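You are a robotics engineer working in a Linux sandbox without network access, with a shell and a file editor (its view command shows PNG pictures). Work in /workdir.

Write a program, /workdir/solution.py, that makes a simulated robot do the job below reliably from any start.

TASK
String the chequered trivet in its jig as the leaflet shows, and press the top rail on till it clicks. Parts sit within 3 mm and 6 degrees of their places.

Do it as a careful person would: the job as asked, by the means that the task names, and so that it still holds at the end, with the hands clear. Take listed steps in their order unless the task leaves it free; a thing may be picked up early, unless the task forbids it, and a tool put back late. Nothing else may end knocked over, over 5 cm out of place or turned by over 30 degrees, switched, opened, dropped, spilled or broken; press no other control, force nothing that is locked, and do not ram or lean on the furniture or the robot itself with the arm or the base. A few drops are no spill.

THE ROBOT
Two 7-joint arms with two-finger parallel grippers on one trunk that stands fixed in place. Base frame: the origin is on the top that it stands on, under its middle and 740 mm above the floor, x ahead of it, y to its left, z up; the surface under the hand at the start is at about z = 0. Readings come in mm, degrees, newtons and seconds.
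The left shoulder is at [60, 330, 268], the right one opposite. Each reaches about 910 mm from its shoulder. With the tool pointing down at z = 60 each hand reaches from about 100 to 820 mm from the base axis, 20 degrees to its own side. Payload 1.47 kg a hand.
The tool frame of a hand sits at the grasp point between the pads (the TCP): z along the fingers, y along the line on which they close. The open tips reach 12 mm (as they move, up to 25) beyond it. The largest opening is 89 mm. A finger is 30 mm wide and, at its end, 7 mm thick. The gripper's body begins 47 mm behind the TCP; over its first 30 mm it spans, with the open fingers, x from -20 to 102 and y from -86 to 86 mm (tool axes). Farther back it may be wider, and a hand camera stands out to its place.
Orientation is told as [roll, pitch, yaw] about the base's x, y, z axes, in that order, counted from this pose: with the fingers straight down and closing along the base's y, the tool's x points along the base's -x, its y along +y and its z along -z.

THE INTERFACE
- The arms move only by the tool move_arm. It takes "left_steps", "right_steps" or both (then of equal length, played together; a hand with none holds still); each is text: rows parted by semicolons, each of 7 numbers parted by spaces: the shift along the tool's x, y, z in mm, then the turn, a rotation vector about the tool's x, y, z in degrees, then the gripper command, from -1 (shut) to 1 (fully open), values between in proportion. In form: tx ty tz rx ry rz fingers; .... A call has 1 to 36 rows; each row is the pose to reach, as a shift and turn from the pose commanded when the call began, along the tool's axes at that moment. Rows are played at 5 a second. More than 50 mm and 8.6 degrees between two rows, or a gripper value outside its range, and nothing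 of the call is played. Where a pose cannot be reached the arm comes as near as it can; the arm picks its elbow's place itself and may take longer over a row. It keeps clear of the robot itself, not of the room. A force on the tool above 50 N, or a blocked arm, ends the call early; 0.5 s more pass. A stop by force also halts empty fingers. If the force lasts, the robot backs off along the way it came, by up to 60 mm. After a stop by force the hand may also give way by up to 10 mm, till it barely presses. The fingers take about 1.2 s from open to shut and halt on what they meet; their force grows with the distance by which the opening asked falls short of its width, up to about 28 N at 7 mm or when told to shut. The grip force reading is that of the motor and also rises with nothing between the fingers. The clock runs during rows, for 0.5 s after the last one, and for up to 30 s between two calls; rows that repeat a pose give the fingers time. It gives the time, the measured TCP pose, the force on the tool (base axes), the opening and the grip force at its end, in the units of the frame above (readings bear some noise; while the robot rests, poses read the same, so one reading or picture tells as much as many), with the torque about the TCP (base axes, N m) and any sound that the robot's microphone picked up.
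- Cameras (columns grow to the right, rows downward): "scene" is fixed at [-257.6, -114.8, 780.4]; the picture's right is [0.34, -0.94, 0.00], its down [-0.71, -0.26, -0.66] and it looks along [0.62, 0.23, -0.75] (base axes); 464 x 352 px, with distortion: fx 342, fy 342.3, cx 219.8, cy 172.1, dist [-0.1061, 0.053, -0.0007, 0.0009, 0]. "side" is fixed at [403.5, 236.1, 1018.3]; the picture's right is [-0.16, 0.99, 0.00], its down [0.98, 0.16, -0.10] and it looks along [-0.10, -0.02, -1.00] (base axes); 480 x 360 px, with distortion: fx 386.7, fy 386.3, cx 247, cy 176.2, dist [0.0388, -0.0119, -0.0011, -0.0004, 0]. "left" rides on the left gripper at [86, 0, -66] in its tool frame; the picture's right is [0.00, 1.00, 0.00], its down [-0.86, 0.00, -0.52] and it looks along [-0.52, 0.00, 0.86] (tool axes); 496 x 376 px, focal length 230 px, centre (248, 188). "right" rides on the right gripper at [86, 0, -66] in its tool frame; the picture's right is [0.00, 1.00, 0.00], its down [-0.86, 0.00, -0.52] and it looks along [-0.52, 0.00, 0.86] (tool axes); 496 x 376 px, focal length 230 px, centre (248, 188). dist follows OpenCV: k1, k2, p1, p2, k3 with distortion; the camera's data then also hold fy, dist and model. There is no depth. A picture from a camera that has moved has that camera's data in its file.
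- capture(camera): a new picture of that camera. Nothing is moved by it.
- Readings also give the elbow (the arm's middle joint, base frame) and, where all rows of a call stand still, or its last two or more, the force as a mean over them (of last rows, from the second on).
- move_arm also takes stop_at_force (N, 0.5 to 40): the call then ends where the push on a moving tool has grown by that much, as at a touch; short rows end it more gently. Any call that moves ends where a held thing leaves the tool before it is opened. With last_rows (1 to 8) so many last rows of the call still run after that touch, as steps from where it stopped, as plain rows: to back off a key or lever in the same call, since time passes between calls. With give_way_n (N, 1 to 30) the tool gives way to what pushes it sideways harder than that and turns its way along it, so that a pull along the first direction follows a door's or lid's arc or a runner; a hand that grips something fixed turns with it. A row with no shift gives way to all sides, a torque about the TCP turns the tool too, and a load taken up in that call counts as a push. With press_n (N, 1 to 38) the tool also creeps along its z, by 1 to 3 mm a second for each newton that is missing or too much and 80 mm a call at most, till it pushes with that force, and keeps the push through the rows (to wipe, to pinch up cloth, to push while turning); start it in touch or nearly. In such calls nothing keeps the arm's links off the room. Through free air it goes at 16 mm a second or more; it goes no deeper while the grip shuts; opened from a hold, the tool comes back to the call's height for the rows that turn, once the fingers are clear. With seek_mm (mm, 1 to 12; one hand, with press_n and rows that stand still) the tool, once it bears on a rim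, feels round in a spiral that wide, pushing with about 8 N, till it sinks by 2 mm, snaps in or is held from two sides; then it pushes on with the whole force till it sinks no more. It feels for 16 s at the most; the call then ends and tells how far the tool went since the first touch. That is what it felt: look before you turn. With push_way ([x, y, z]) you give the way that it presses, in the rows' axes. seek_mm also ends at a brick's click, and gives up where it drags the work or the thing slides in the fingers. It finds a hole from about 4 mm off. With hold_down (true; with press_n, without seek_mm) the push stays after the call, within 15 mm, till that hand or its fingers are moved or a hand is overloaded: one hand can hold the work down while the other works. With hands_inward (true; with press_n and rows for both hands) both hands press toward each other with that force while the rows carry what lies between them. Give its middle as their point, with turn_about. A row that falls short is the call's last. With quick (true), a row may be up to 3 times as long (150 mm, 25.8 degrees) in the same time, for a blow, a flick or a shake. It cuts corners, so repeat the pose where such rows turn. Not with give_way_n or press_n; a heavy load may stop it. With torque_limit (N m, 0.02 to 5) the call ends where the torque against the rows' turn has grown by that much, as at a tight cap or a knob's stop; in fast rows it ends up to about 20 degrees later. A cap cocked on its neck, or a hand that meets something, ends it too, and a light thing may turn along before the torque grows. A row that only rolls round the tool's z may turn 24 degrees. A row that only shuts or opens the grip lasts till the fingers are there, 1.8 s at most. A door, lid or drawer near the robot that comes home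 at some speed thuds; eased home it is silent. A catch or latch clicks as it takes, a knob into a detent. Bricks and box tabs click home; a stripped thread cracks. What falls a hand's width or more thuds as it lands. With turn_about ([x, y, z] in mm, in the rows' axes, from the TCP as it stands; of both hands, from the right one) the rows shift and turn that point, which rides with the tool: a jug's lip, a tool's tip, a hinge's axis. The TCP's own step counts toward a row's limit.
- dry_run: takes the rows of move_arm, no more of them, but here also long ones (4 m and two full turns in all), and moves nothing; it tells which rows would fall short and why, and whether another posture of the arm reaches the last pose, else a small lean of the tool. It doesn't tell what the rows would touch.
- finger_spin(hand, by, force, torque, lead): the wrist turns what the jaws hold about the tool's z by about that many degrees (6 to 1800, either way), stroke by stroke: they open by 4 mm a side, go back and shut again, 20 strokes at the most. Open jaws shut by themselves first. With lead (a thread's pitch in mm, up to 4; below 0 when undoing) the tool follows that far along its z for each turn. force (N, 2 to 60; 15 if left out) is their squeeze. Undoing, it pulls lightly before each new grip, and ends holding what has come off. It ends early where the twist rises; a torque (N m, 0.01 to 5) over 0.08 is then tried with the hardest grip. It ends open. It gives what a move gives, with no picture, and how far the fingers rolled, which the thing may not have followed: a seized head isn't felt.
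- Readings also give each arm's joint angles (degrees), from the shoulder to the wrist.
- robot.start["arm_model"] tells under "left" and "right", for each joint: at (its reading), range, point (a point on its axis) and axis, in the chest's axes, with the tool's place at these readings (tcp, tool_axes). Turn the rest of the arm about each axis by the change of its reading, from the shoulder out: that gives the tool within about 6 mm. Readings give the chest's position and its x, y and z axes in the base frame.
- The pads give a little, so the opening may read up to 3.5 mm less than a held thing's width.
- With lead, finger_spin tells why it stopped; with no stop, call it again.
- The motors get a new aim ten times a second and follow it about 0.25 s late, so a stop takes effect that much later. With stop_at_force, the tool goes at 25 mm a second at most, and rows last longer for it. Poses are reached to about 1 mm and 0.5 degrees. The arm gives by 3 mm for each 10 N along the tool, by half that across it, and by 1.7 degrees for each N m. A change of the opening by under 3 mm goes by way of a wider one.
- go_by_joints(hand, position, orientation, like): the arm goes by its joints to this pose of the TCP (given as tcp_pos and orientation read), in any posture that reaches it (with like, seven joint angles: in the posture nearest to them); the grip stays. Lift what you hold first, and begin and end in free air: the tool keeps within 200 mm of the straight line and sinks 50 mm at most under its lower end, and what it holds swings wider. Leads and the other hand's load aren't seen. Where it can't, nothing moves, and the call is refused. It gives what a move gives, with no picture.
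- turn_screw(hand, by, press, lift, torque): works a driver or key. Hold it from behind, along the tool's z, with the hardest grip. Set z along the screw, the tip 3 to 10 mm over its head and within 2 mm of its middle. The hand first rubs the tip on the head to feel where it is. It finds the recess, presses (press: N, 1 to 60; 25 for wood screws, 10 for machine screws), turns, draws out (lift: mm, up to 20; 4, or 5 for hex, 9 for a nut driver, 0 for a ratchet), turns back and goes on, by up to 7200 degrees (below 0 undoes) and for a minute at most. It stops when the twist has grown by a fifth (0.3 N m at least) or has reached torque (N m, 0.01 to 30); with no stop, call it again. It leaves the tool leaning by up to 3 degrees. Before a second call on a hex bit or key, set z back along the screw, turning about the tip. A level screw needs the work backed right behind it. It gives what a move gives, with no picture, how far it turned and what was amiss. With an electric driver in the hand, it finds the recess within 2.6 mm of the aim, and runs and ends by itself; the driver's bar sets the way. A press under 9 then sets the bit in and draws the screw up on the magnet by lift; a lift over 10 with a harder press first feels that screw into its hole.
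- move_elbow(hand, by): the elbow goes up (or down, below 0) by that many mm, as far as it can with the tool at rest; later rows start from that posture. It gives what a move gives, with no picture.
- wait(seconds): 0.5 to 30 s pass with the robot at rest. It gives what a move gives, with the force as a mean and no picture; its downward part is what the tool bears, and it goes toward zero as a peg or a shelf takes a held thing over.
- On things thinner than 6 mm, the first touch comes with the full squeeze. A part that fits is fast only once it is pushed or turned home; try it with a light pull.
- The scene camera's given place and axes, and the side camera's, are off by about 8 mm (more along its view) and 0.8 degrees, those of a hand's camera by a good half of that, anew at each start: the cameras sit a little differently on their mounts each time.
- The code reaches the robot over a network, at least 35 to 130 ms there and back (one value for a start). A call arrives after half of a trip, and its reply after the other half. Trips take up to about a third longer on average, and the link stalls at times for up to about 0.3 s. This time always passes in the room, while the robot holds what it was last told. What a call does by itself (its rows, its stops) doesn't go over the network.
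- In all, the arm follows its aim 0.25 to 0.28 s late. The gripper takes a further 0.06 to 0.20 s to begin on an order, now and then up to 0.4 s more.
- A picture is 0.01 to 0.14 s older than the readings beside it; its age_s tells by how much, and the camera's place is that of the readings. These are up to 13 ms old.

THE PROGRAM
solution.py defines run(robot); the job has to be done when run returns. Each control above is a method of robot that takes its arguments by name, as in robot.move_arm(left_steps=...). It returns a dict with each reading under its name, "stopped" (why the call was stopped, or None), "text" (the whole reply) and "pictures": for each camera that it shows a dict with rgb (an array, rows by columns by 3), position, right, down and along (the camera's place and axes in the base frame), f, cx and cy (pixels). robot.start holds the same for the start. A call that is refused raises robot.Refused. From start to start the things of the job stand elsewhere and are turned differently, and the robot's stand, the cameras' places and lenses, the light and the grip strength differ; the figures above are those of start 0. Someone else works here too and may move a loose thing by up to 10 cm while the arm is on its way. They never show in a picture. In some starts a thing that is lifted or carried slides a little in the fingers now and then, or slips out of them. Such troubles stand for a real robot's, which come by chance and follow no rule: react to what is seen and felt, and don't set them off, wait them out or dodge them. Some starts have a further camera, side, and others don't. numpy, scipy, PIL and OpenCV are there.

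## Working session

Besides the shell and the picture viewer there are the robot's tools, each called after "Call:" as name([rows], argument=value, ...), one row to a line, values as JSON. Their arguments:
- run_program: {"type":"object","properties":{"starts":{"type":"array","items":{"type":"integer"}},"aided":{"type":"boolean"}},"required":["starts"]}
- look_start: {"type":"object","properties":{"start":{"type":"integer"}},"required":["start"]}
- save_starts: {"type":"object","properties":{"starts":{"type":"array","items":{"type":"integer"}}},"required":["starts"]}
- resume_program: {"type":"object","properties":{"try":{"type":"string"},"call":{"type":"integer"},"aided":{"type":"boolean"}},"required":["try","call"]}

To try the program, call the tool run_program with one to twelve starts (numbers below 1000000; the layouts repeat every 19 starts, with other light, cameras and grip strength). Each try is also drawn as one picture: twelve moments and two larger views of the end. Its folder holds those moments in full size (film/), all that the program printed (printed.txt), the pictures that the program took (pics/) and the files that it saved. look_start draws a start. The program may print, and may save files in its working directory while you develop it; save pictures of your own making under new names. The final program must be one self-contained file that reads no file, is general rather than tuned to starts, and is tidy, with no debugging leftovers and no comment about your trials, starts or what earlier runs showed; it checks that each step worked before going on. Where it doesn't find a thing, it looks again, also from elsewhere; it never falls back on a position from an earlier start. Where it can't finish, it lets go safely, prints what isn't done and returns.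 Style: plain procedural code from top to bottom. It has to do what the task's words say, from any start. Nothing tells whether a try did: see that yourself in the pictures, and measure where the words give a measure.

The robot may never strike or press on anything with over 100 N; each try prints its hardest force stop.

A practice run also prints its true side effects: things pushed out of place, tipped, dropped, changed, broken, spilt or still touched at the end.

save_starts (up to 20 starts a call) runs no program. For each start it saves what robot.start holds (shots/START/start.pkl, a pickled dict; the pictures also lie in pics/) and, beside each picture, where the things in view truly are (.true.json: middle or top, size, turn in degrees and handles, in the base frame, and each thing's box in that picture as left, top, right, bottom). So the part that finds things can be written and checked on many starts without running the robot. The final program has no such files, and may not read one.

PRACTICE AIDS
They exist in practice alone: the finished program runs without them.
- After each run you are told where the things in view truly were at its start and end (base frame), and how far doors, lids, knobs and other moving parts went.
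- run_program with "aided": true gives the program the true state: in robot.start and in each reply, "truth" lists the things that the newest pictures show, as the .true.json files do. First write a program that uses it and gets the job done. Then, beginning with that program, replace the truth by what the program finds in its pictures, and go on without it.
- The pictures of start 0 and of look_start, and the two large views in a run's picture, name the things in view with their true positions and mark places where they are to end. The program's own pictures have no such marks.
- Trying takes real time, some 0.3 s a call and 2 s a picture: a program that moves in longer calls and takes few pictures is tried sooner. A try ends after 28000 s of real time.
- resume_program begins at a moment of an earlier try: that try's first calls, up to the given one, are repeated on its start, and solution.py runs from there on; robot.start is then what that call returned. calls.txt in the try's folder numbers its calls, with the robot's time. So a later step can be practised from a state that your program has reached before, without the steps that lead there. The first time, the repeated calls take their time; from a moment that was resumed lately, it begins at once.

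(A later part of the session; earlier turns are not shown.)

```bash
cd /workdir && wc -l src/*.py && cat dev/build.sh && cat src/a_head.py
```

```text
   66 src/a_head.py
   92 src/b_geom.py
  290 src/c_vision.py
  255 src/d_motion.py
  158 src/e_look.py
  573 src/f_task.py
 1434 total
#!/bin/bash
cd /workdir
cat src/*.py > solution.py
if [ "$1" != final ]; then
cat >> solution.py <<'X'


_TRACE_OUT='survey do_step adjust_cameras find_leaflet choose_part plan_fitting look_closely find_rods slide_home press_home find_strays look_at_rod_rail'.split()
_TRACE_IN='do_step park look_at grip shift_part put_down recover release drag inspect thread fit_rod_rail square_up carry_rod_rail set_aside take_off'.split()
X
cat dev/trace.py >> solution.py
fi
python -c "import solution" && wc -l solution.py
"""String the chequered trivet in its jig and press the top rail on.

The hand cameras find the jig, the leaflet and the loose parts, and are calibrated on the jig's screws.
Each part is looked at once more from close by, picked, threaded with a force stop and felt for its seat.
Lengths are in mm, angles in degrees, forces in N. A pose is [x, y, z, roll, pitch, yaw] of a TCP.
"""
from itertools import islice, permutations, product
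from types import SimpleNamespace

import cv2
import numpy as np
from scipy import ndimage
from scipy.optimize import least_squares
from scipy.spatial.transform import Rotation

# The kit. Sizes are (length, width, height) of a thing as it stands in the trivet or on the table.
PITCH = 19.5
SIZES = {
    'pale': (19.4, 12.0, 39.0),
    'dark': (39.0, 12.0, 19.4),
    'top rail': (117.0, 12.0, 19.4),
    'rod rail': (117.0, 12.0, 108.0),
    'holder': (148.0, 52.0, 18.0),
    'jig': (198.0, 71.0, 14.0),
}
UNIT_BOX = np.array(list(product((-0.5, 0.5), repeat=3)))
HOLDER_SHAPE = np.r_[UNIT_BOX, UNIT_BOX[1::2] * [0.96, 0.71, 1.9]]
BEVEL = np.array([1.5, 0.0, 1.5])
SCREWS = np.array([[u, v, 7.6] for u in (-87.05, 87.05) for v in (-22.95, 22.95)])
BRACKET = (38.0, 37.0, 28.0)
LEAFLET = (420.0, 175.0, 265.0)
ROD_TIPS = 122.0
KIT_RADIUS = 620.0
STRAY_RADIUS = 480.0

# The leaflet's steps: the part, its place along the jig, the height of its foot, and how far the fingers
# are set off along the jig so that they pass the neighbouring block.
STEPS = [SimpleNamespace(kind=kind, along=rods * PITCH, foot=foot, offset=offset) for kind, rods, foot, offset in (
    ('rod rail', 0, 14.0, 0),
    ('pale', -2.5, 33.4, 0), ('pale', -1.5, 33.4, 8.5), ('pale', 2.5, 33.4, 0), ('pale', 1.5, 33.4, -8.5),
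    ('dark', 0, 33.4, 0), ('dark', 0, 52.8, 0),
    ('pale', -0.5, 72.2, 0), ('pale', 0.5, 72.2, 8.5),
    ('dark', -2, 72.2, 0), ('dark', -2, 91.6, 0), ('dark', 2, 72.2, 0), ('dark', 2, 91.6, 0),
    ('top rail', 0, 111.0, 0),
)]

# The hand.
GRIP_HEIGHTS = {'rod rail': 65.0, 'pale': 45.0, 'dark': 28.0, 'top rail': 28.0}  # of the TCP over the foot
FINGER_TIPS = 25.2
PALM = 47.0
WRIST = 245.0
CAMERA = np.array([86.0, 0.0, -66.0])
SIGHT = np.array([-0.33, 0.0, 0.944])  # a ray of the hand camera that passes clear of the fingers
SHOULDERS = {'left': np.array([60.0, 330.0]), 'right': np.array([60.0, -330.0])}
OPEN = 24.0
HOVER = 175.0

TIME_LIMIT = 3000.0  # seconds


class Setback(Exception):
    """A step went wrong in a way that a new look and a new try can mend."""


class GiveUp(Exception):
    """The job can't be finished."""
```

```bash
cd /workdir && sed -n 1,420p src/f_task.py
```

```text
# ---------------------------------------------------------------- picking

def is_upright(work, part):
    """Whether the part stands as it is to sit in the trivet."""
    upside_down = part.kind == 'top rail' and work.rail_holes[2] > 0.5
    return abs(part.size[2] - SIZES[part.kind][2]) < 1 and not upside_down


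def look_at_rod_rail(work, view, rail):
    """The rod rail as this close view shows it, in its holder or standing on the table near rail, or None."""
    if work.holder_full:
        take_in(work, view)
        if work.holder is None or fit_outline(view, work.holder, (4, 2, 1)).match < 0.5:
            work.holder = None
            return None
        work.holder.tries = rail.tries
        return rod_rail_in_holder(work)
    places = on_thing(rail, list(product(range(-48, 49, 4), range(-10, 11, 5), [0])))
    feet = [fit_outline(view, make_thing('foot', SIZES['top rail'], *place[:2], rail.yaw)) for place in places]
    foot = max(feet, key=lambda foot: foot.match)
    if foot.match < 0.5:
        return None
    rail.centre[:2], rail.yaw = foot.centre[:2], foot.yaw
    return rail


def look_closely(work, view, part):
    """The part as this close view shows it, placed by its holes where it has some on top, or None."""
    if part.kind == 'rod rail':
        return look_at_rod_rail(work, view, part)
    found = [other for other in take_in(work, view)
             if other.kind == part.kind and np.linalg.norm((other.centre - part.centre)[:2]) < 15]
    seen = min(found, key=lambda other: other.doubt, default=part)
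    holes = top_holes(view, seen)
    if seen.doubt > 3000 and len(top_holes(view, part)) > len(holes):
        seen, holes = part, top_holes(view, part)
    if seen is part and not holes:
        return None
    work.parts = [other for other in work.parts if separation([box_of(other)], [box_of(seen)]) > -3] + [seen]
    if seen.kind == 'top rail' and seen.size[0] > 100:
        if len(holes) >= 3:
            work.rail_holes = np.array([0.0, 0.0, 1.0])
    elif holes:
        seen.centre[:2] += np.mean([place - expected for place, expected in holes], 0)[:2]
    return seen


def upright_grasp(part, yaw, offset):
    """The pose that grips an upright part from above, set off by offset along the direction yaw."""
    foot = part.centre[2] - part.size[2] / 2
    return np.r_[part.centre[:2] + offset * turn_z(yaw)[:2, 0], foot + GRIP_HEIGHTS[part.kind], 0, 0, yaw]


def carry_start(grasp, load):
    """The pose straight above the grasp at which the load clears the blocks on the table."""
    centre, axes, half = hand_boxes(grasp, 0, load)[-1]
    return at_height(grasp, grasp[2] + max(10, 62 - centre[2] + np.abs(axes[:, 2]) @ half))


def plan_approach(work, arm, grasp, gap, height, without=None):
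    """A way to this height over the grasp, if the hand can go down to the grasp from there; else None."""
    boxes, hover = obstacles(work, without), at_height(grasp, height)
    if not is_clear(boxes, line(grasp, hover, 15) + [grasp], gap):
        return None
    make_room_for(work, arm)
    way = route(work, arm, arm.pose, hover, boxes, gap)
    return way if way and can_follow(work, arm, way + line(hover, grasp, 50)) else None


def can_transfer(work, arm, part, way, grasp, goal, lowest):
    """Whether the arm, having come this way, can lift the part, carry it to goal and lower it."""
    load = in_tool_frame(box_of(part), grasp)
    lifted = carry_start(grasp, load)
    onward = route(work, arm, lifted, goal, obstacles(work, part), part.size[1], load)
    return onward is not None and can_follow(
        work, arm, way[2::3] + [way[-1], grasp, lifted] + onward + [goal, lowest, lowest])


def plan_fitting(work, part, step):
    """An arm and a grasp from above with which the upright part can be taken straight to its place, or None."""
    choices = []
    for arm, flip, sense in product(work.arms, (0, 180), (1, -1)):
        grasp = upright_grasp(part, part.yaw + flip, sense * step.offset)
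        seat = np.r_[on_thing(work.jig, (step.along + step.offset, 0, 0))[:2], step.foot + GRIP_HEIGHTS[step.kind],
                     0, 0, work.jig.yaw + (sense < 0) * 180]
        turn = abs(polar(arm, grasp)[2] - polar(arm, seat)[2]) + abs(polar(arm, grasp)[2] - polar(arm, arm.pose)[2])
        cost = strain(arm, at_height(grasp, HOVER)) + strain(arm, grasp) + strain(arm, seat)
        choices.append((cost + turn / 200 + 2 * arm.parked, arm, grasp, seat, sense))
    for cost, arm, grasp, seat, sense in sorted(choices, key=lambda choice: choice[0]):
        above = at_height(seat, GRIP_HEIGHTS[step.kind] + (62 if step.kind == 'rod rail' else ROD_TIPS + 16))
        for gap in (OPEN, 19.0):
            if cost < np.inf and is_clear(obstacles(work), [grasp], gap):
                way = plan_approach(work, arm, grasp, gap, HOVER)
                if way and can_transfer(work, arm, part, way, grasp, above, seat):
                    return SimpleNamespace(arm=arm, way=way, gap=gap, yaw=grasp[5], offset=sense * step.offset,
                                           above=above)
                break
    return None


def grip(work, arm, part, grasp, gap, width):
    """Go down round the part, shut the fingers on it and lift it."""
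    move(work, arm, at_height(grasp, max(arm.pose[2], grasp[2] + 60)), gap=gap)
    tips_clear = part.centre[2] + part.size[2] / 2 + FINGER_TIPS + 15
    settle(work, arm, at_height(grasp, max(tips_clear, 75, grasp[2] + 20)))
    work.lost_at = part.centre
    if shows_table(take_view(work, arm), part) > 0.4 and part.kind != 'rod rail':
        raise Setback('the part is no longer where it was seen')
    if move(work, arm, grasp, 5, touch=8):
        raise Setback('the fingers met something on the way down')
    set_fingers(work, arm, 0)
    if not -0.4 * width < arm.opening - width < 3:
        raise Setback('the fingers did not shut on the part')
    work.parts = [other for other in work.parts if other is not part]
    work.holder_full &= part.kind != 'rod rail'
    work.lost_at, arm.width = None, width
    centre, axes, half = in_tool_frame(box_of(part), arm.measured)
    arm.load = (centre * [1, 0, 1], axes, half)
    play(work, arm, line(arm.pose, at_height(grasp, grasp[2] + 12), 6)
         + line(at_height(grasp, grasp[2] + 12), carry_start(grasp, arm.load), 20))


def carry_way(work, arm, goal):
    way = route(work, arm, arm.pose, goal, obstacles(work), arm.width, arm.load)
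    if way is None:
        raise Setback('there is no clear way for the part')
    return way


def release(work, arm, gap=OPEN):
    """Open the fingers and take the hand straight up."""
    arm.load = None
    set_fingers(work, arm, gap)
    move(work, arm, at_height(arm.pose, max(HOVER, arm.pose[2] + 40)), 25)


def put_down(work, arm, pose, slack=0.0):
    """Carry the load over pose, lower it till it stands on the table, up to slack farther down, and let go."""
    play(work, arm, carry_way(work, arm, carry_start(pose, arm.load)))
    settle(work, arm, at_height(pose, pose[2] + 15))
    move(work, arm, at_height(pose, pose[2] - slack - 1.5), 2, touch=4)
    release(work, arm, arm.width + 10)


def free_places(work):
    """Clear places on the table from which an arm can take a part to the jig."""
    boxes, shoulders, places = obstacles(work)[1:], list(SHOULDERS.values()), []
    for along, behind in product(range(-300, 301, 40), range(-200, 101, 40)):
        place = leaflet_points(np.r_[work.jig.centre[:2], work.leaflet[2]], (along, behind, 0))
        radii, to_jig = [np.linalg.norm(point[:2] - shoulders, axis=1) for point in (place, work.jig.centre)]
        fetchable = radii.min() > 250 and np.any((radii < 600) & (to_jig < 640))
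        room = separation([box_of(make_thing('place', (1, 1, 120), *place[:2], 0))], boxes)
        if fetchable and room > 35 and place[0] > 130:
            places.append((place, min(room, 70)))
    return places


def placing_poses(work, arm, grasp, load, tip):
    """Poses, with costs, that set the load on a free place after pitching the hand by tip."""
    poses = []
    for (place, room), twist in product(work.places, range(-135, 136, 45)):
        pose = np.r_[place, 0, grasp[4] + tip, polar(arm, np.r_[place, 0, 0, 0])[0] + 180 + twist]
        axes = tool_axes(pose)
        pose[:3] += [0, 0, np.abs(load[1] @ axes[2]) @ load[2]] - axes @ load[0]
        turn = abs(polar(arm, pose)[2] - polar(arm, grasp)[2])
        poses.append((strain(arm, pose) + np.linalg.norm(pose[:2] - grasp[:2]) / 200 + turn / 150 - room / 20, pose))
    return sorted((item for item in poses if item[0] < np.inf), key=lambda item: item[0])


def leaning_grasps(work, part, tipping):
    """Grasps of a part, best first, as (arm, pose, width, tip): with tipping, those that can lay it over."""
    leans = ((-30, 90), (60, -90), (-40, 90), (50, -90)) if tipping else [
        (pitch, 0) for pitch in (0, 15, -15, 28, -28, 40, -40, 55)]
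    boxes, grasps = obstacles(work), []
    for arm, quarter, (pitch, tip), along in product(work.arms, range(4), leans, (0, 40, -40)):
        length, width = part.size[quarter % 2], part.size[1 - quarter % 2]
        if width > 50 or abs(along) > (0 if tipping else length / 2):
            continue
        detour = 12 * (abs(length - SIZES[part.kind][2]) > 1) if tipping else quarter % 2
        for aside, depth in sorted(product((0, 5, -5, 10, -10), (17, 21, 25, 28, 31)),
                                   key=lambda pad: abs(pad[0]) / 3 + pad[1]):
            pose = np.r_[on_thing(part, (along, 0, 0)), 0, pitch, part.yaw + 90 * quarter]
            pose[:3] -= tool_axes(pose) @ [aside, 0, depth]
            laid = np.r_[0, 0, 0, 0, pitch + tip, 0]
            laid[2] = (length if tipping else part.size[2]) / 2 - tool_axes(laid)[2] @ [aside, 0, depth]
            holes = tool_axes(laid) @ tool_axes(pose).T @ work.rail_holes
            cost = strain(arm, pose) + abs(pitch) / 30 + depth / 6 + abs(aside) / 10 + abs(along) / 30 + detour
            if cost == np.inf or (tipping and part.kind == 'top rail' and holes[2] > 0.5):
                break
            if is_clear(boxes[:1], [laid]) and is_clear(boxes, [pose], width + 9):
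                grasps.append((cost + arm.parked, arm, pose, width, tip))
                break
    return [grasp[1:] for grasp in sorted(grasps, key=lambda grasp: grasp[0])]


def shift_part(work, part):
    """Set a part that is awkward to grip on a free place; one that is not upright is laid over on the way."""
    tipping = not is_upright(work, part)
    work.places = free_places(work)
    grasps = leaning_grasps(work, part, tipping)[:40]
    for arm, grasp, width, tip in grasps + (leaning_grasps(work, part, False)[:40] if tipping else []):
        way = plan_approach(work, arm, grasp, width + 9, max(grasp[2] + 60, part.centre[2] + 70))
        if not way:
            continue
        load, boxes = in_tool_frame(box_of(part), grasp), obstacles(work, part)
        # A top rail is laid on its holes from the side opposite them, so they must not face away from the robot.
        holes = work.rail_holes @ tool_axes(grasp) * (part.kind == 'top rail')
        poses = (pose for _, pose in placing_poses(work, arm, grasp, load, tip)
                 if tool_axes(pose)[0] @ holes < 0.3
                 and is_clear(boxes[1:], [pose, at_height(pose, pose[2] + 40)], width + 10, load, 10))
        for pose in islice(poses, 0, 13, 6):
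            if can_transfer(work, arm, part, way, grasp, carry_start(pose, load), pose):
                play(work, arm, way, width + 9)
                grip(work, arm, part, grasp, width + 9, width)
                put_down(work, arm, pose)
                if part.kind == 'top rail':
                    work.rail_holes = tool_axes(pose) @ holes
                work.lost_at = hand_boxes(pose, 0, load)[-1][0]
                return


def drag(work, thing):
    """Lay the fingertips on a thing that can't be gripped where it lies, and draw it toward free room."""
    boxes, floor = obstacles(work, thing), thing.centre[2] - thing.size[2] / 2
    ways = [np.outer((0, 15, 30, 45, 60), turn_z(heading)[:, 0]) for heading in range(0, 360, 15)]
    way = max(ways, key=lambda way: sum(
        min(25, separation([(np.r_[place[:2], floor + 8], np.eye(3), np.full(3, 3.0))], boxes[1:]))
        for place in thing.centre + way))
    choices = []
    for arm, turn, pitch, aside in product(work.arms, range(0, 360, 30), (0, 8, -8, 15, -15), (0, 6, -6, 12, -12)):
        low = np.r_[thing.centre[:2], floor + 8, 0, pitch, work.jig.yaw + turn]
        low[:3] -= tool_axes(low) @ [aside, 0, FINGER_TIPS]
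        choices.append((strain(arm, low) + abs(pitch) / 8 + abs(aside) / 5 + arm.parked, arm, low))
    choices = (choice for choice in sorted(choices, key=lambda choice: choice[0]) if choice[0] < np.inf
               and is_clear(boxes, [choice[2] + np.r_[shift, 0, 0, 0] for shift in way], 4))
    for _, arm, low in islice(choices, 25):
        approach = plan_approach(work, arm, low, 4, HOVER, thing)
        if approach and can_follow(work, arm, approach + [low, low + np.r_[way[-1], 0, 0, 0]]):
            play(work, arm, approach, 4)
            settle(work, arm, at_height(low, low[2] + 50))
            work.parts, work.lost_at = [part for part in work.parts if part is not thing], thing.centre + way[2]
            if move(work, arm, low, 1.5, touch=3):
                play(work, arm, [arm.pose] * 7 + line(arm.pose, arm.pose + np.r_[way[-1], 0, 0, 0], 4), press=3.5)
            rise(work, arm, HOVER)
            return True
    return False


def inspect(work, place, distance, bases, twist=None):
    """Look at a place, and draw what lies there astray on one of the bases onto the free table."""
    for _ in range(4):
        view = look_at(work, np.r_[place[:2], 0], distance, twist=twist)
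        if view is None:
            return
        take_in(work, view)
        if not any(drag(work, stray) for base in bases for stray in find_strays(work, view, base)[:2]):
            return
        place, distance, work.lost_at = work.lost_at, 300, None


def look_round(work):
    """Look where a part was last lost or set down."""
    if work.lost_at is not None:
        place, work.lost_at = work.lost_at, None
        for part in work.parts:
            part.doubt *= 2
        inspect(work, place, 300, [work.jig])


def search(work, is_found):
    """Look over the table, place after place and ever more thoroughly, till is_found tells of the missing part."""
    places = [leaflet_points(np.r_[work.jig.centre[:2], work.leaflet[2]], (along, behind, 0))
              for behind in (0, -230) for along in (0, 300, -300)]
    for thoroughness, twist in enumerate((None, 90, -90, 0)):
        for place in places:
            if is_found():
                return True
            bases = [work.jig, None] + [work.holder] * (work.holder is not None and not work.holder_full)
            inspect(work, place, 330 if thoroughness else 400, bases[:max(1, thoroughness)], twist)
    return is_found()


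def choose_part(work, kind):
    """The part of this kind that is best to fetch next; it is searched for if none is known."""
    def known():
        if kind == 'rod rail' and work.holder_full:
            return [rod_rail_in_holder(work)] if work.holder is not None else []
        return [part for part in work.parts if part.kind == kind and part.tries < 10]

    if not search(work, known):
        raise GiveUp(f'no {kind} part that can be picked up was found')
    hand = min(work.arms, key=lambda arm: arm.parked).pose[:3]
    return min(known(), key=lambda part: (part.tries + (part.doubt > 3000) + 0.5 * (not is_upright(work, part)),
                                          np.linalg.norm(part.centre - hand)))


def fetch(work, step):
    """Pick up a part for this step; returns the plan for fitting it."""
    for _ in range(30):
        for arm in work.arms:
            raise_elbow(work, arm)
        look_round(work)
        part = choose_part(work, step.kind)
        if part.tries > 4 and step.kind != 'rod rail' and drag(work, part):
            continue
        plan = not part.tries and is_upright(work, part) and plan_fitting(work, part, step)
        if not plan:
            view = look_at(work, part.centre, 250, twist=(None, 90, -90, 0, 150, -150)[part.tries % 6])
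            part.tries += 1
            part = view and look_closely(work, view, part)
            plan = part and is_upright(work, part) and plan_fitting(work, part, step)
            if part and not plan and step.kind != 'rod rail':
                shift_part(work, part)
        if plan:
            play(work, plan.arm, plan.way, OPEN)
            part.tries += 1
            part = look_closely(work, take_view(work, plan.arm), part)
            if part and is_upright(work, part) and abs(wrap(part.yaw - plan.yaw, 180)) < 15:
                grasp = upright_grasp(part, plan.yaw + wrap(part.yaw - plan.yaw, 180), plan.offset)
                if is_clear(obstacles(work), line(grasp, at_height(grasp, HOVER), 15) + [grasp], plan.gap):
                    grip(work, plan.arm, part, grasp, plan.gap, 3 if step.kind == 'rod rail' else 12)
                    return plan
    raise GiveUp(f'no {step.kind} part could be picked up')


# ---------------------------------------------------------------- fitting

def foot_pose(work, arm, step, foot, aside=(0, 0)):
    """The pose at which the held part is over its place in the jig with its foot at this height."""
    yaw = work.jig.yaw + 180 * (abs(wrap(arm.pose[5] - work.jig.yaw)) > 90)
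    pose = np.r_[on_thing(work.jig, (step.along + aside[0], aside[1], 0))[:2], foot + arm.load[2][2], 0, 0, yaw]
    pose[:3] -= tool_axes(pose) @ arm.load[0]
    return pose


def foot_height(arm):
    return arm.measured[2] - arm.load[0][2] - arm.load[2][2]


def carry_rod_rail(work, arm, goal):
    """Carry the rod rail low and sinking: if it slips, its rods stay between the fingers and its landing is felt."""
    way = np.array([arm.pose] + carry_way(work, arm, goal))
    way[:, 2] -= np.linspace(5, 14, len(way))
    if move(work, arm, at_height(arm.pose, arm.pose[2] - 30), 3, touch=3.5) or play(work, arm, way, touch=3.5):
        arm.pose = arm.measured
        raise Setback('the rod rail has slid in the fingers')


def fit_rod_rail(work, arm, step):
    """Feel the rod rail into the slot, lightly so that it doesn't turn in the fingers, and check its height."""
    clear = foot_height(arm)
    for aside in ((0, 0), (2.5, 0), (-2.5, 0), (0, 2.5), (0, -2.5)):
        move(work, arm, foot_pose(work, arm, step, clear, aside))
        move(work, arm, foot_pose(work, arm, step, step.foot + 2, aside), 1, touch=3.5)
        ease_down(work, arm, 3.5)
        clear = foot_height(arm) + 3
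        if foot_height(arm) < step.foot + 9:
            break
    for force in (5, 6, 8):
        load, arm.load = arm.load, None
        set_fingers(work, arm, 14)
        if not move(work, arm, at_height(arm.pose, ROD_TIPS - PALM - 5), 1.5, touch=5):
            raise Setback('the rod rail does not stand in the jig')
        if arm.measured[2] + PALM < ROD_TIPS + 2.5:
            release(work, arm)
            return
        move(work, arm, at_height(arm.pose, arm.measured[2] + 10))
        set_fingers(work, arm, 0)
        arm.load = load
        ease_down(work, arm, force)
    raise Setback('the rod rail does not go into the slot')


def find_rods(work, arm, step):
    """Lower the held part over the tips of its rods, trying beside where it is stopped; returns the shift used."""
    clear = ROD_TIPS + 12
    for aside in ((0, 0), (0, 0), (2, 0), (-2, 0), (0, 2), (0, -2), (4, 0), (-4, 0)):
        settle(work, arm, foot_pose(work, arm, step, clear, aside))
        if not move(work, arm, foot_pose(work, arm, step, ROD_TIPS - 5, aside), 2, touch=5):
            return aside
        clear = max(foot_height(arm), ROD_TIPS) + 5
        move(work, arm, at_height(arm.pose, foot_pose(work, arm, step, clear)[2]))
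    raise Setback('the part did not go onto the rods')


def slide_home(work, arm, step, aside):
    """Push the held part down its rods; tells whether it was felt, and the top rail heard, to arrive."""
    lowest = ROD_TIPS + 3 - PALM - GRIP_HEIGHTS[step.kind]
    goal = foot_pose(work, arm, step, max(step.foot - 4, lowest), (aside[0] / 2, 0))
    if not move(work, arm, goal, 5, touch=7) and lowest > step.foot:
        return True
    for force in (8, 14, None):
        at_seat = -2.5 < foot_height(arm) - max(step.foot, lowest) < 6
        if at_seat and (step.kind != 'top rail' or 'snap' in work.heard):
            return True
        if force:
            ease_down(work, arm, force)
    return False


def over_trivet(work, arm, along):
    """The pose from which the fingers go down onto this place along the trivet."""
    yaw = work.jig.yaw + 180 * (abs(wrap(arm.pose[5] - work.jig.yaw)) > 90)
    return np.r_[on_thing(work.jig, (along, 0, 0))[:2], ROD_TIPS + 65, 0, 0, yaw]


def take_off(work, arm, step, over, top):
    """Pinch a part that is perched on the rod tips with its top at this height, so that it can be set aside."""
    release(work, arm)
    move(work, arm, over, gap=50)
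    move(work, arm, at_height(over, top + 6), 5, touch=5)
    set_fingers(work, arm, 0)
    work.lost_at = arm.pose[:3]
    if arm.opening > 8:
        half = np.array(SIZES[step.kind]) / 2
        arm.width, arm.load = arm.opening, (np.array([0, 0, 6 + half[2]]), np.eye(3), half)
    raise Setback('the part is stuck on the rod tips')
```

```bash
cd /workdir && sed -n 420,580p src/f_task.py
```

```text
def press_home(work, arm, step):
    """Press the fingertips on the step's part till it sits; tells whether the part is on its rods at all."""
    seat, is_rail = step.foot + SIZES[step.kind][2], step.kind == 'top rail'
    for along in (0, -30, 30, 0) if is_rail else (step.along + step.offset,):
        over = over_trivet(work, arm, along)
        move(work, arm, over, 25, gap=OPEN)
        set_fingers(work, arm, 7)
        settle(work, arm, over)
        for force in (14, 18, 24) if is_rail else (5, 10, 15):
            move(work, arm, at_height(over, seat + FINGER_TIPS - 8), 3, touch=force)
            top = arm.measured[2] - FINGER_TIPS + 1.2
            if top > max(seat + 7, ROD_TIPS + 5):
                take_off(work, arm, step, over, top)
            if top < seat - 4 or (top < seat + 2 and (not is_rail or 'snap' in work.heard)):
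                break
        release(work, arm)
        if top < seat - 4:
            return False
    if top > seat + 2.5:
        raise GiveUp(f'a {step.kind} part sits {top - seat:.0f} mm too high on its rods')
    if is_rail and 'snap' not in work.heard:
        raise GiveUp('the top rail is pressed down, but no click was heard')
    return True


def thread(work, arm, step):
    """Thread a block or the top rail on its rods and push it down to its seat."""
    work.heard = ''
    aside = find_rods(work, arm, step)
    try:
        home = slide_home(work, arm, step, aside)
    except Setback:
        home = False
    release(work, arm)
    if not home and not press_home(work, arm, step):
        work.lost_at = arm.pose[:3]
        raise Setback('the part is not on its rods')
    work.lost_at = None


def square_up(work):
    """Pinch the finished trivet at both ends, so that the pale blocks, which can turn on their rods, lie flush."""
    arm = min(work.arms, key=lambda arm: arm.parked)
    for along in (-43, 43):
        over = over_trivet(work, arm, along)
        move(work, arm, over, 25, gap=30)
        settle(work, arm, over)
        if not move(work, arm, at_height(over, STEPS[-1].foot + SIZES['top rail'][2] - PALM + 4), 5, touch=5):
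            set_fingers(work, arm, 0)
        release(work, arm, 30)


def set_aside(work, arm, slack):
    """Stand the load, which may have slid by up to slack in the fingers, on a free place."""
    centre, axes, half = arm.load
    arm.load = load = (centre + [0, 0, slack / 2], axes, half + [slack / 2, 0, slack / 2])
    rise(work, arm, HOVER + 15)
    work.places, boxes = free_places(work), obstacles(work)
    poses = (pose for _, pose in placing_poses(work, arm, arm.pose, load, 0)
             if is_clear(boxes[1:], [pose], OPEN, load, 10))
    for pose in islice(poses, 20):
        way = route(work, arm, arm.pose, carry_start(pose, load), boxes, arm.width, load)
        if way and can_follow(work, arm, way + [pose, at_height(pose, pose[2] - slack)]):
            put_down(work, arm, pose, slack)
            return
    raise GiveUp('there is no place to set the part down')


def recover(work):
    """After a setback: set down what a hand still holds, and take the hands up."""
    for arm in work.arms:
        if arm.load is not None:
            set_aside(work, arm, 20 if work.done else 70)
            work.lost_at = arm.pose[:3]
        elif not arm.parked:
            set_fingers(work, arm, max(OPEN, arm.opening + 8))
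            rise(work, arm, HOVER)
        if not (arm.parked or work.done or work.holder_full or any(part.kind == 'rod rail' for part in work.parts)):
            below = make_thing('rod rail', SIZES['rod rail'], *arm.pose[:2], arm.pose[5])
            if look_at_rod_rail(work, take_view(work, arm), below):
                work.parts.append(below)


def fell_onto_rods(work, step):
    """Whether a part that slipped out right over its place has landed on its rods."""
    arm = min(work.arms, key=lambda arm: arm.parked)
    place = on_thing(work.jig, (step.along + step.offset, 0, 0))
    over_place = work.lost_at is not None and np.linalg.norm((work.lost_at - place)[:2]) < 15
    return over_place and step.kind != 'rod rail' and press_home(work, arm, step)


def do_step(work, step):
    """Fetch and fit one part, trying anew after setbacks."""
    for attempt in range(12):
        try:
            if attempt:
                recover(work)
                if fell_onto_rods(work, step):
                    work.lost_at = None
                    return
            plan = fetch(work, step)
            if step.kind == 'rod rail':
                carry_rod_rail(work, plan.arm, plan.above)
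                fit_rod_rail(work, plan.arm, step)
            else:
                play(work, plan.arm, carry_way(work, plan.arm, plan.above))
                thread(work, plan.arm, step)
            return
        except Setback as setback:
            print(f'Trying again, as {setback}.')
    raise GiveUp(f'the {step.kind} part could not be fitted')


def let_go(work):
    """End with empty hands, clear of the work."""
    try:
        recover(work)
    except (GiveUp, Setback):
        for arm in work.arms:
            if arm.load is not None:
                move(work, arm, at_height(arm.pose, arm.pose[2] - foot_height(arm)), 3, touch=3)
                release(work, arm)
    for arm in work.arms:
        if not arm.parked:
            park(work, arm)


def run(robot):
    work = SimpleNamespace(robot=robot, arms=[], jig=None, leaflet=None, holder=None, holder_full=True, parts=[],
                           done=0, heard='', lost_at=None, rail_holes=np.zeros(3))
    for name in SHOULDERS:
        model = robot.start['arm_model'][name]
        work.arms.append(SimpleNamespace(name=name, gap=88.8, load=None, width=0, parked=False, mount=np.zeros(6),
                                         wrist_sense=np.sign(model['axis'][6][2])))
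    note_readings(work, robot.start)
    for arm in work.arms:
        arm.pose = arm.measured
    try:
        locate_jig(work)
        survey(work)
        for step in STEPS:
            do_step(work, step)
            work.done += 1
        square_up(work)
        print('The trivet is strung and the top rail has clicked.')
    except (GiveUp, Setback) as reason:
        print(f'Not done: {reason}. {work.done} of {len(STEPS)} parts are fitted.')
    try:
        if work.leaflet is not None:
            let_go(work)
    except Setback as reason:
        print(f'The hands are not clear, as {reason}.')
```

```bash
cd /workdir && cat src/d_motion.py
```

```text
# ---------------------------------------------------------------- the room as obstacles

def rod_rail_in_holder(work):
    rail = make_thing('rod rail', SIZES['rod rail'], *work.holder.centre[:2], work.holder.yaw, SIZES['holder'][2])
    rail.tries = work.holder.tries
    return rail


def pillar(place, radius, height):
    return [box_of(make_thing('pillar', (2 * radius, 0.83 * radius, height), *place, yaw)) for yaw in (0, 45, 90, 135)]


def obstacles(work, without=None):
    """Boxes, with margins, round all that a hand must not touch."""
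    jig, leaflet = work.jig, work.leaflet
    width, depth, height = LEAFLET
    lean = turn_z(leaflet[2]) @ Rotation.from_rotvec([-np.arctan2(depth, height), 0, 0]).as_matrix()
    boxes = [
        box_of(make_thing('table', (4000, 4000, 100), 0, 0, 0, -100), 1),
        *pillar(SHOULDERS['left'], 62, 340), *pillar(SHOULDERS['right'], 62, 340), *pillar((0, 0), 52, 85),
        box_of(make_thing('mast plate', (184, 52, 25), -20, 0, 0, 84), 2),
        box_of(make_thing('mast', (260, 36, 800), -112, 0, 0, 100), 2),
        box_of(make_thing('wall', (4000, 100, 2000), *leaflet_points(leaflet, (0, depth + 60, 0))[:2], leaflet[2]), 25),
        (leaflet_points(leaflet, (0, depth / 2, height / 2)) + 60 * lean[:, 1], lean.T,
         np.array([width / 2, 60, np.hypot(depth, height) / 2]) + 6),
        box_of(jig, 1.5),
        *[box_of(make_thing('bracket', BRACKET, *on_thing(jig, (u, 0, 0))[:2], jig.yaw), 1.5) for u in (-52, 52)],
    ]
    if work.done:
        boxes.append(box_of(make_thing('trivet', (117, 12, ROD_TIPS), *jig.centre[:2], jig.yaw), 2))
    if work.holder is not None:
        boxes.append(box_of(make_thing('holder', (148, 52, 26), *work.holder.centre[:2], work.holder.yaw), 2))
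        if work.holder_full and (without is None or without.kind != 'rod rail'):
            boxes.append(box_of(rod_rail_in_holder(work), 2))
    return boxes + [box_of(part, 1.5) for part in work.parts if part is not without]


def is_clear(boxes, poses, gap=OPEN, load=None, margin=0.0):
    return all(separation(hand_boxes(pose, gap, load), boxes) >= margin for pose in poses)


# ---------------------------------------------------------------- moving

def note_readings(work, reply):
    for arm in work.arms:
        arm.measured = np.r_[reply[arm.name + '_tcp_pos'], reply[arm.name + '_orientation']]
        arm.opening = reply[arm.name + '_finger_gap']
        arm.joints = reply[arm.name + '_joint angles']
        arm.elbow = np.array(reply[arm.name + '_elbow'])
        arm.force = np.array(reply[arm.name + '_wrist_force'])
    work.clock = reply['time_s']
    work.heard += ' ' + str(reply.get('heard') or '')


def rows_for(arm, poses, gap):
    start, rows, turn = tool_axes(arm.pose), [], np.zeros(3)
    for pose in poses:
        short = Rotation.from_matrix(start.T @ tool_axes(pose)).as_rotvec(degrees=True)
        long = short * (1 - 360 / max(np.linalg.norm(short), 1e-9)) if short.any() else short
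        turn = short if np.linalg.norm(short - turn) <= np.linalg.norm(long - turn) else long
        rows.append(np.r_[(pose[:3] - arm.pose[:3]) @ start, turn, np.clip(gap / 44.4 - 1, -1, 1)])
    return {arm.name + '_steps': ';'.join(' '.join(f'{value:.3f}' for value in row) for row in rows)}


def play(work, arm, poses, gap=None, touch=None, press=None):
    """Take the hand through the poses. With touch, stop at that force and tell whether it was met;
    with press, push down with that force all along."""
    arm.gap = arm.gap if gap is None else gap
    arm.parked, options = False, {'stop_at_force': touch} if touch else {'press_n': press} if press else {}
    for chunk in np.array_split(np.array(poses), -(-len(poses) // (36 if options else 14))):
        try:
            reply = work.robot.move_arm(**rows_for(arm, chunk, arm.gap), **options)
        except work.robot.Refused as refusal:
            raise Setback(f'a move was refused: {refusal}')
        note_readings(work, reply)
        stopped, start = reply['stopped'] or '', arm.pose
        if press:
            chunk[-1, 2] = arm.measured[2] - 0.3 * press
        touched = bool(touch) and 'as much as was asked' in stopped
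        astray = np.abs(np.r_[(arm.measured - chunk[-1])[:3], wrap((arm.measured - chunk[-1])[3:])]).max() > 12
        if touched:
            way = np.array(line(start, chunk[-1], 0.1))
            arm.pose = way[np.argmin(np.linalg.norm(way[:, :3] - arm.measured[:3], axis=1))]
        else:
            arm.pose = arm.measured if stopped or astray else chunk[-1]
        if arm.load is not None and ('left the tool' in stopped or arm.opening < 0.5 * arm.width):
            arm.load = None
            work.lost_at, work.rail_holes = arm.measured[:3], np.zeros(3)
            raise Setback('the part slipped out of the fingers')
        if touched:
            return True
        if (stopped and 'left the tool' not in stopped) or astray:
            raise Setback(f'the {arm.name} hand did not get there: {stopped}')
    return False


def move(work, arm, pose, step=40, gap=None, touch=None):
    return play(work, arm, line(arm.pose, pose, step), gap, touch)


def ease_down(work, arm, force):
    """Push the held part down lightly and give way to what pushes it aside, till it sinks no more."""
    for _ in range(10):
        height = arm.measured[2]
        circle = [arm.pose + np.r_[0.7 * turn_z(angle)[:2, 0], 0, 0, 0, 0] for angle in range(0, 360, 60)]
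        play(work, arm, circle + [arm.pose] * 4, press=force)
        if arm.measured[2] > height - 1 and np.linalg.norm(arm.force[:2]) < 1.2:
            return
        move(work, arm, arm.pose + np.r_[np.clip(0.3 * arm.force[:2], -1.2, 1.2), 0, 0, 0, 0])


def set_fingers(work, arm, gap):
    play(work, arm, [arm.pose], gap)


def settle(work, arm, pose):
    """Go to the pose, and take any lasting error of the arm out of its commanded pose."""
    for _ in range(5):
        move(work, arm, pose, 30)
        error = np.r_[(arm.measured - pose)[:3], wrap((arm.measured - pose)[3:])]
        close = np.abs(error).max() < 1.2
        arm.pose = arm.pose + error * (0.3 if close else 0.6)
        if close:
            return


def polar(arm, pose):
    """The pose's bearing and distance from the shoulder, and the wrist's twist: 0 with the camera outward."""
    reach = pose[:2] - SHOULDERS[arm.name]
    return bearing(reach), np.linalg.norm(reach), wrap(pose[5] - bearing(reach) - 180)


def strain(arm, pose):
    """How awkward a pose is for an arm; infinite where it is out of the question."""
    azimuth, radius, twist = polar(arm, pose)
    wrist = pose[:3] - WRIST * tool_axes(pose)[:, 2]
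    stretch = np.linalg.norm(wrist - np.r_[SHOULDERS[arm.name], 268])
    if radius < 90 or stretch > 725 or abs(twist) > 168 or abs(azimuth) > 135:
        return np.inf
    own, other = [np.linalg.norm(wrist[:2] - SHOULDERS[arm.name] * [1, side]) for side in (1, -1)]
    excess = [(290 - own) / 40, (230 - radius) / 50, (240 - other) / 30, (stretch - 580) / 50, (abs(twist) - 110) / 25]
    return np.sum(np.maximum(excess, 0) ** 2)


def sweep(arm, start, goal):
    """Poses from start to goal that keep off the arm's own foot and don't run the wrist into its stop."""
    if start[1] == goal[1] and np.array_equal(start[3:], goal[3:]):
        return line(start, goal, 40)
    (azimuth_0, radius_0, twist_0), (azimuth_1, radius_1, twist_1) = polar(arm, start), polar(arm, goal)
    if np.linalg.norm(start[:2] - arm.pose[:2]) < 20 and abs(wrap(start[5] - arm.pose[5])) < 5:
        wrist = arm.joints[6] * arm.wrist_sense
        twist_0 = wrist + wrap(twist_0 - wrist)
    poses = []
    for t in np.linspace(0, 1, 300):
        pose, even_radius = start + t * (goal - start), radius_0 + t * (radius_1 - radius_0)
        azimuth, radius, _ = polar(arm, pose)
        if abs(azimuth_1 - azimuth_0) > 110:
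            azimuth, radius = azimuth_0 + t * (azimuth_1 - azimuth_0), even_radius
        pose[:2] = SHOULDERS[arm.name] + turn_z(azimuth)[:2, 0] * max(radius, min(270, even_radius))
        pose[5] = azimuth + 180 + twist_0 + t * (twist_1 - twist_0)
        poses.append(pose)
    steps = np.diff(poses, axis=0)
    rows = np.maximum(np.linalg.norm(steps[:, :3], axis=1) / 42, np.linalg.norm(wrap(steps[:, 3:]), axis=1) / 7.0)
    rows = np.r_[0, np.cumsum(rows)]
    marks = np.linspace(0, rows[-1], int(rows[-1]) + 2)[1:-1]
    return [poses[k] for k in np.searchsorted(rows, marks)] + [goal]


def route(work, arm, start, goal, boxes, gap=OPEN, load=None):
    """A way from start to goal that is clear of the boxes, or None."""
    inward = SHOULDERS[arm.name] - (start[:2] + goal[:2]) / 2
    hub = np.r_[(start[:2] + goal[:2]) / 2 + inward * max(0, 1 - 300 / np.linalg.norm(inward)), 0, 0, 0, 0]
    hub[5] = polar(arm, hub)[0] + 180 + (polar(arm, start)[2] + polar(arm, goal)[2]) / 2
    ahead = [np.r_[260, pose[1:]] for pose in (start, goal) if pose[0] < 220]
    for stops, level in product([[], [hub]] + [ahead] * bool(ahead), (0, max(start[2], goal[2]), 240, 330)):
        ends = [at_height(pose, max(pose[2], level)) for pose in (start, goal)]
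        stops = [ends[0]] + [at_height(stop, max(ends[0][2], ends[1][2])) for stop in stops] + [ends[1]]
        across = [pose for a, b in zip(stops, stops[1:]) for pose in sweep(arm, a, b)]
        up = line(start, ends[0], 40) if level > start[2] else []
        down = line(ends[1], goal, 40) if level > goal[2] else []
        margin = min([10] + [separation(hand_boxes(end, gap, load), boxes) - 0.1 for end in ends])
        finely = [pose for a, b in zip(ends[:1] + across, across) for pose in line(a, b, 15)]
        if is_clear(boxes, finely, gap, load, margin):
            return up + across + down
    return None


def can_follow(work, arm, poses):
    """Whether the arm, from where it is, can follow these poses."""
    poses = [poses[k] for k in np.unique(np.linspace(0, len(poses) - 1, 36).round().astype(int))]
    try:
        return arm.name + ' hand would fall short' not in work.robot.dry_run(**rows_for(arm, poses, arm.gap))
    except work.robot.Refused:
        return False


def rise(work, arm, height):
    """Take the hand straight up to this height, or as near to it as the arm can."""
    for goal in np.linspace(max(height, arm.pose[2]), arm.pose[2], 5)[:-1]:
        way = line(arm.pose, at_height(arm.pose, goal), 20)
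        if can_follow(work, arm, way):
            play(work, arm, way)
            return


def raise_elbow(work, arm):
    """Bring an elbow that has drifted sideways back up, where it is clear of the room and of the other arm."""
    for _ in range(2):
        wrist = arm.pose[:3] - WRIST * tool_axes(arm.pose)[:, 2]
        sideways = turn_z(bearing(wrist[:2] - SHOULDERS[arm.name]))[:2, 1] @ (arm.elbow[:2] - SHOULDERS[arm.name])
        if abs(sideways) > 90:
            try:
                note_readings(work, work.robot.move_elbow(hand=arm.name, by=300))
            except work.robot.Refused:
                return


def try_travel(work, arm, goal):
    """Take the empty hand to goal if there is a clear way that the arm can follow."""
    boxes = obstacles(work)
    way = is_clear(boxes, [goal], margin=8) and route(work, arm, arm.pose, goal, boxes)
    if not way or not can_follow(work, arm, way):
        return False
    play(work, arm, way, OPEN)
    raise_elbow(work, arm)
    return True


def park(work, arm):
    """Take the hand up and aside, away from the jig, the wall and the other arm; tells whether it got there."""
    other = SHOULDERS[arm.name] * [1, -1]
    boxes, places = obstacles(work), []
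    for azimuth, radius, twist in product(range(-105, 106, 15), (320, 420), (-90, -45, 0, 45, 90)):
        pose = np.r_[SHOULDERS[arm.name] + radius * turn_z(azimuth)[:2, 0], 330, 0, 0, azimuth + 180 + twist]
        away = min(np.linalg.norm(pose[:2] - work.jig.centre[:2]), 550) + min(np.linalg.norm(pose[:2] - other), 850)
        if abs(pose[1]) < 660 and is_clear(boxes, [pose], margin=40):
            turn = abs(azimuth) + abs(twist - polar(arm, arm.pose)[2])
            places.append((0.2 * turn - 0.6 * radius - away, pose))
    places = [pose for _, pose in sorted(places, key=lambda place: place[0])]
    arm.parked = any(try_travel(work, arm, pose) for pose in places[:6] + places[6:60:4])
    return arm.parked


def make_room_for(work, arm):
    """Get the other hand out of the way."""
    other = work.arms[arm is work.arms[0]]
    if other.parked or park(work, other):
        return
    ahead = line(other.pose, other.pose + [120, 0, 60, 0, 0, 0], 20)
    if is_clear(obstacles(work), ahead[-1:]):
        play(work, other, ahead)
    if not park(work, other):
        raise Setback(f'the {other.name} hand is in the way')
```

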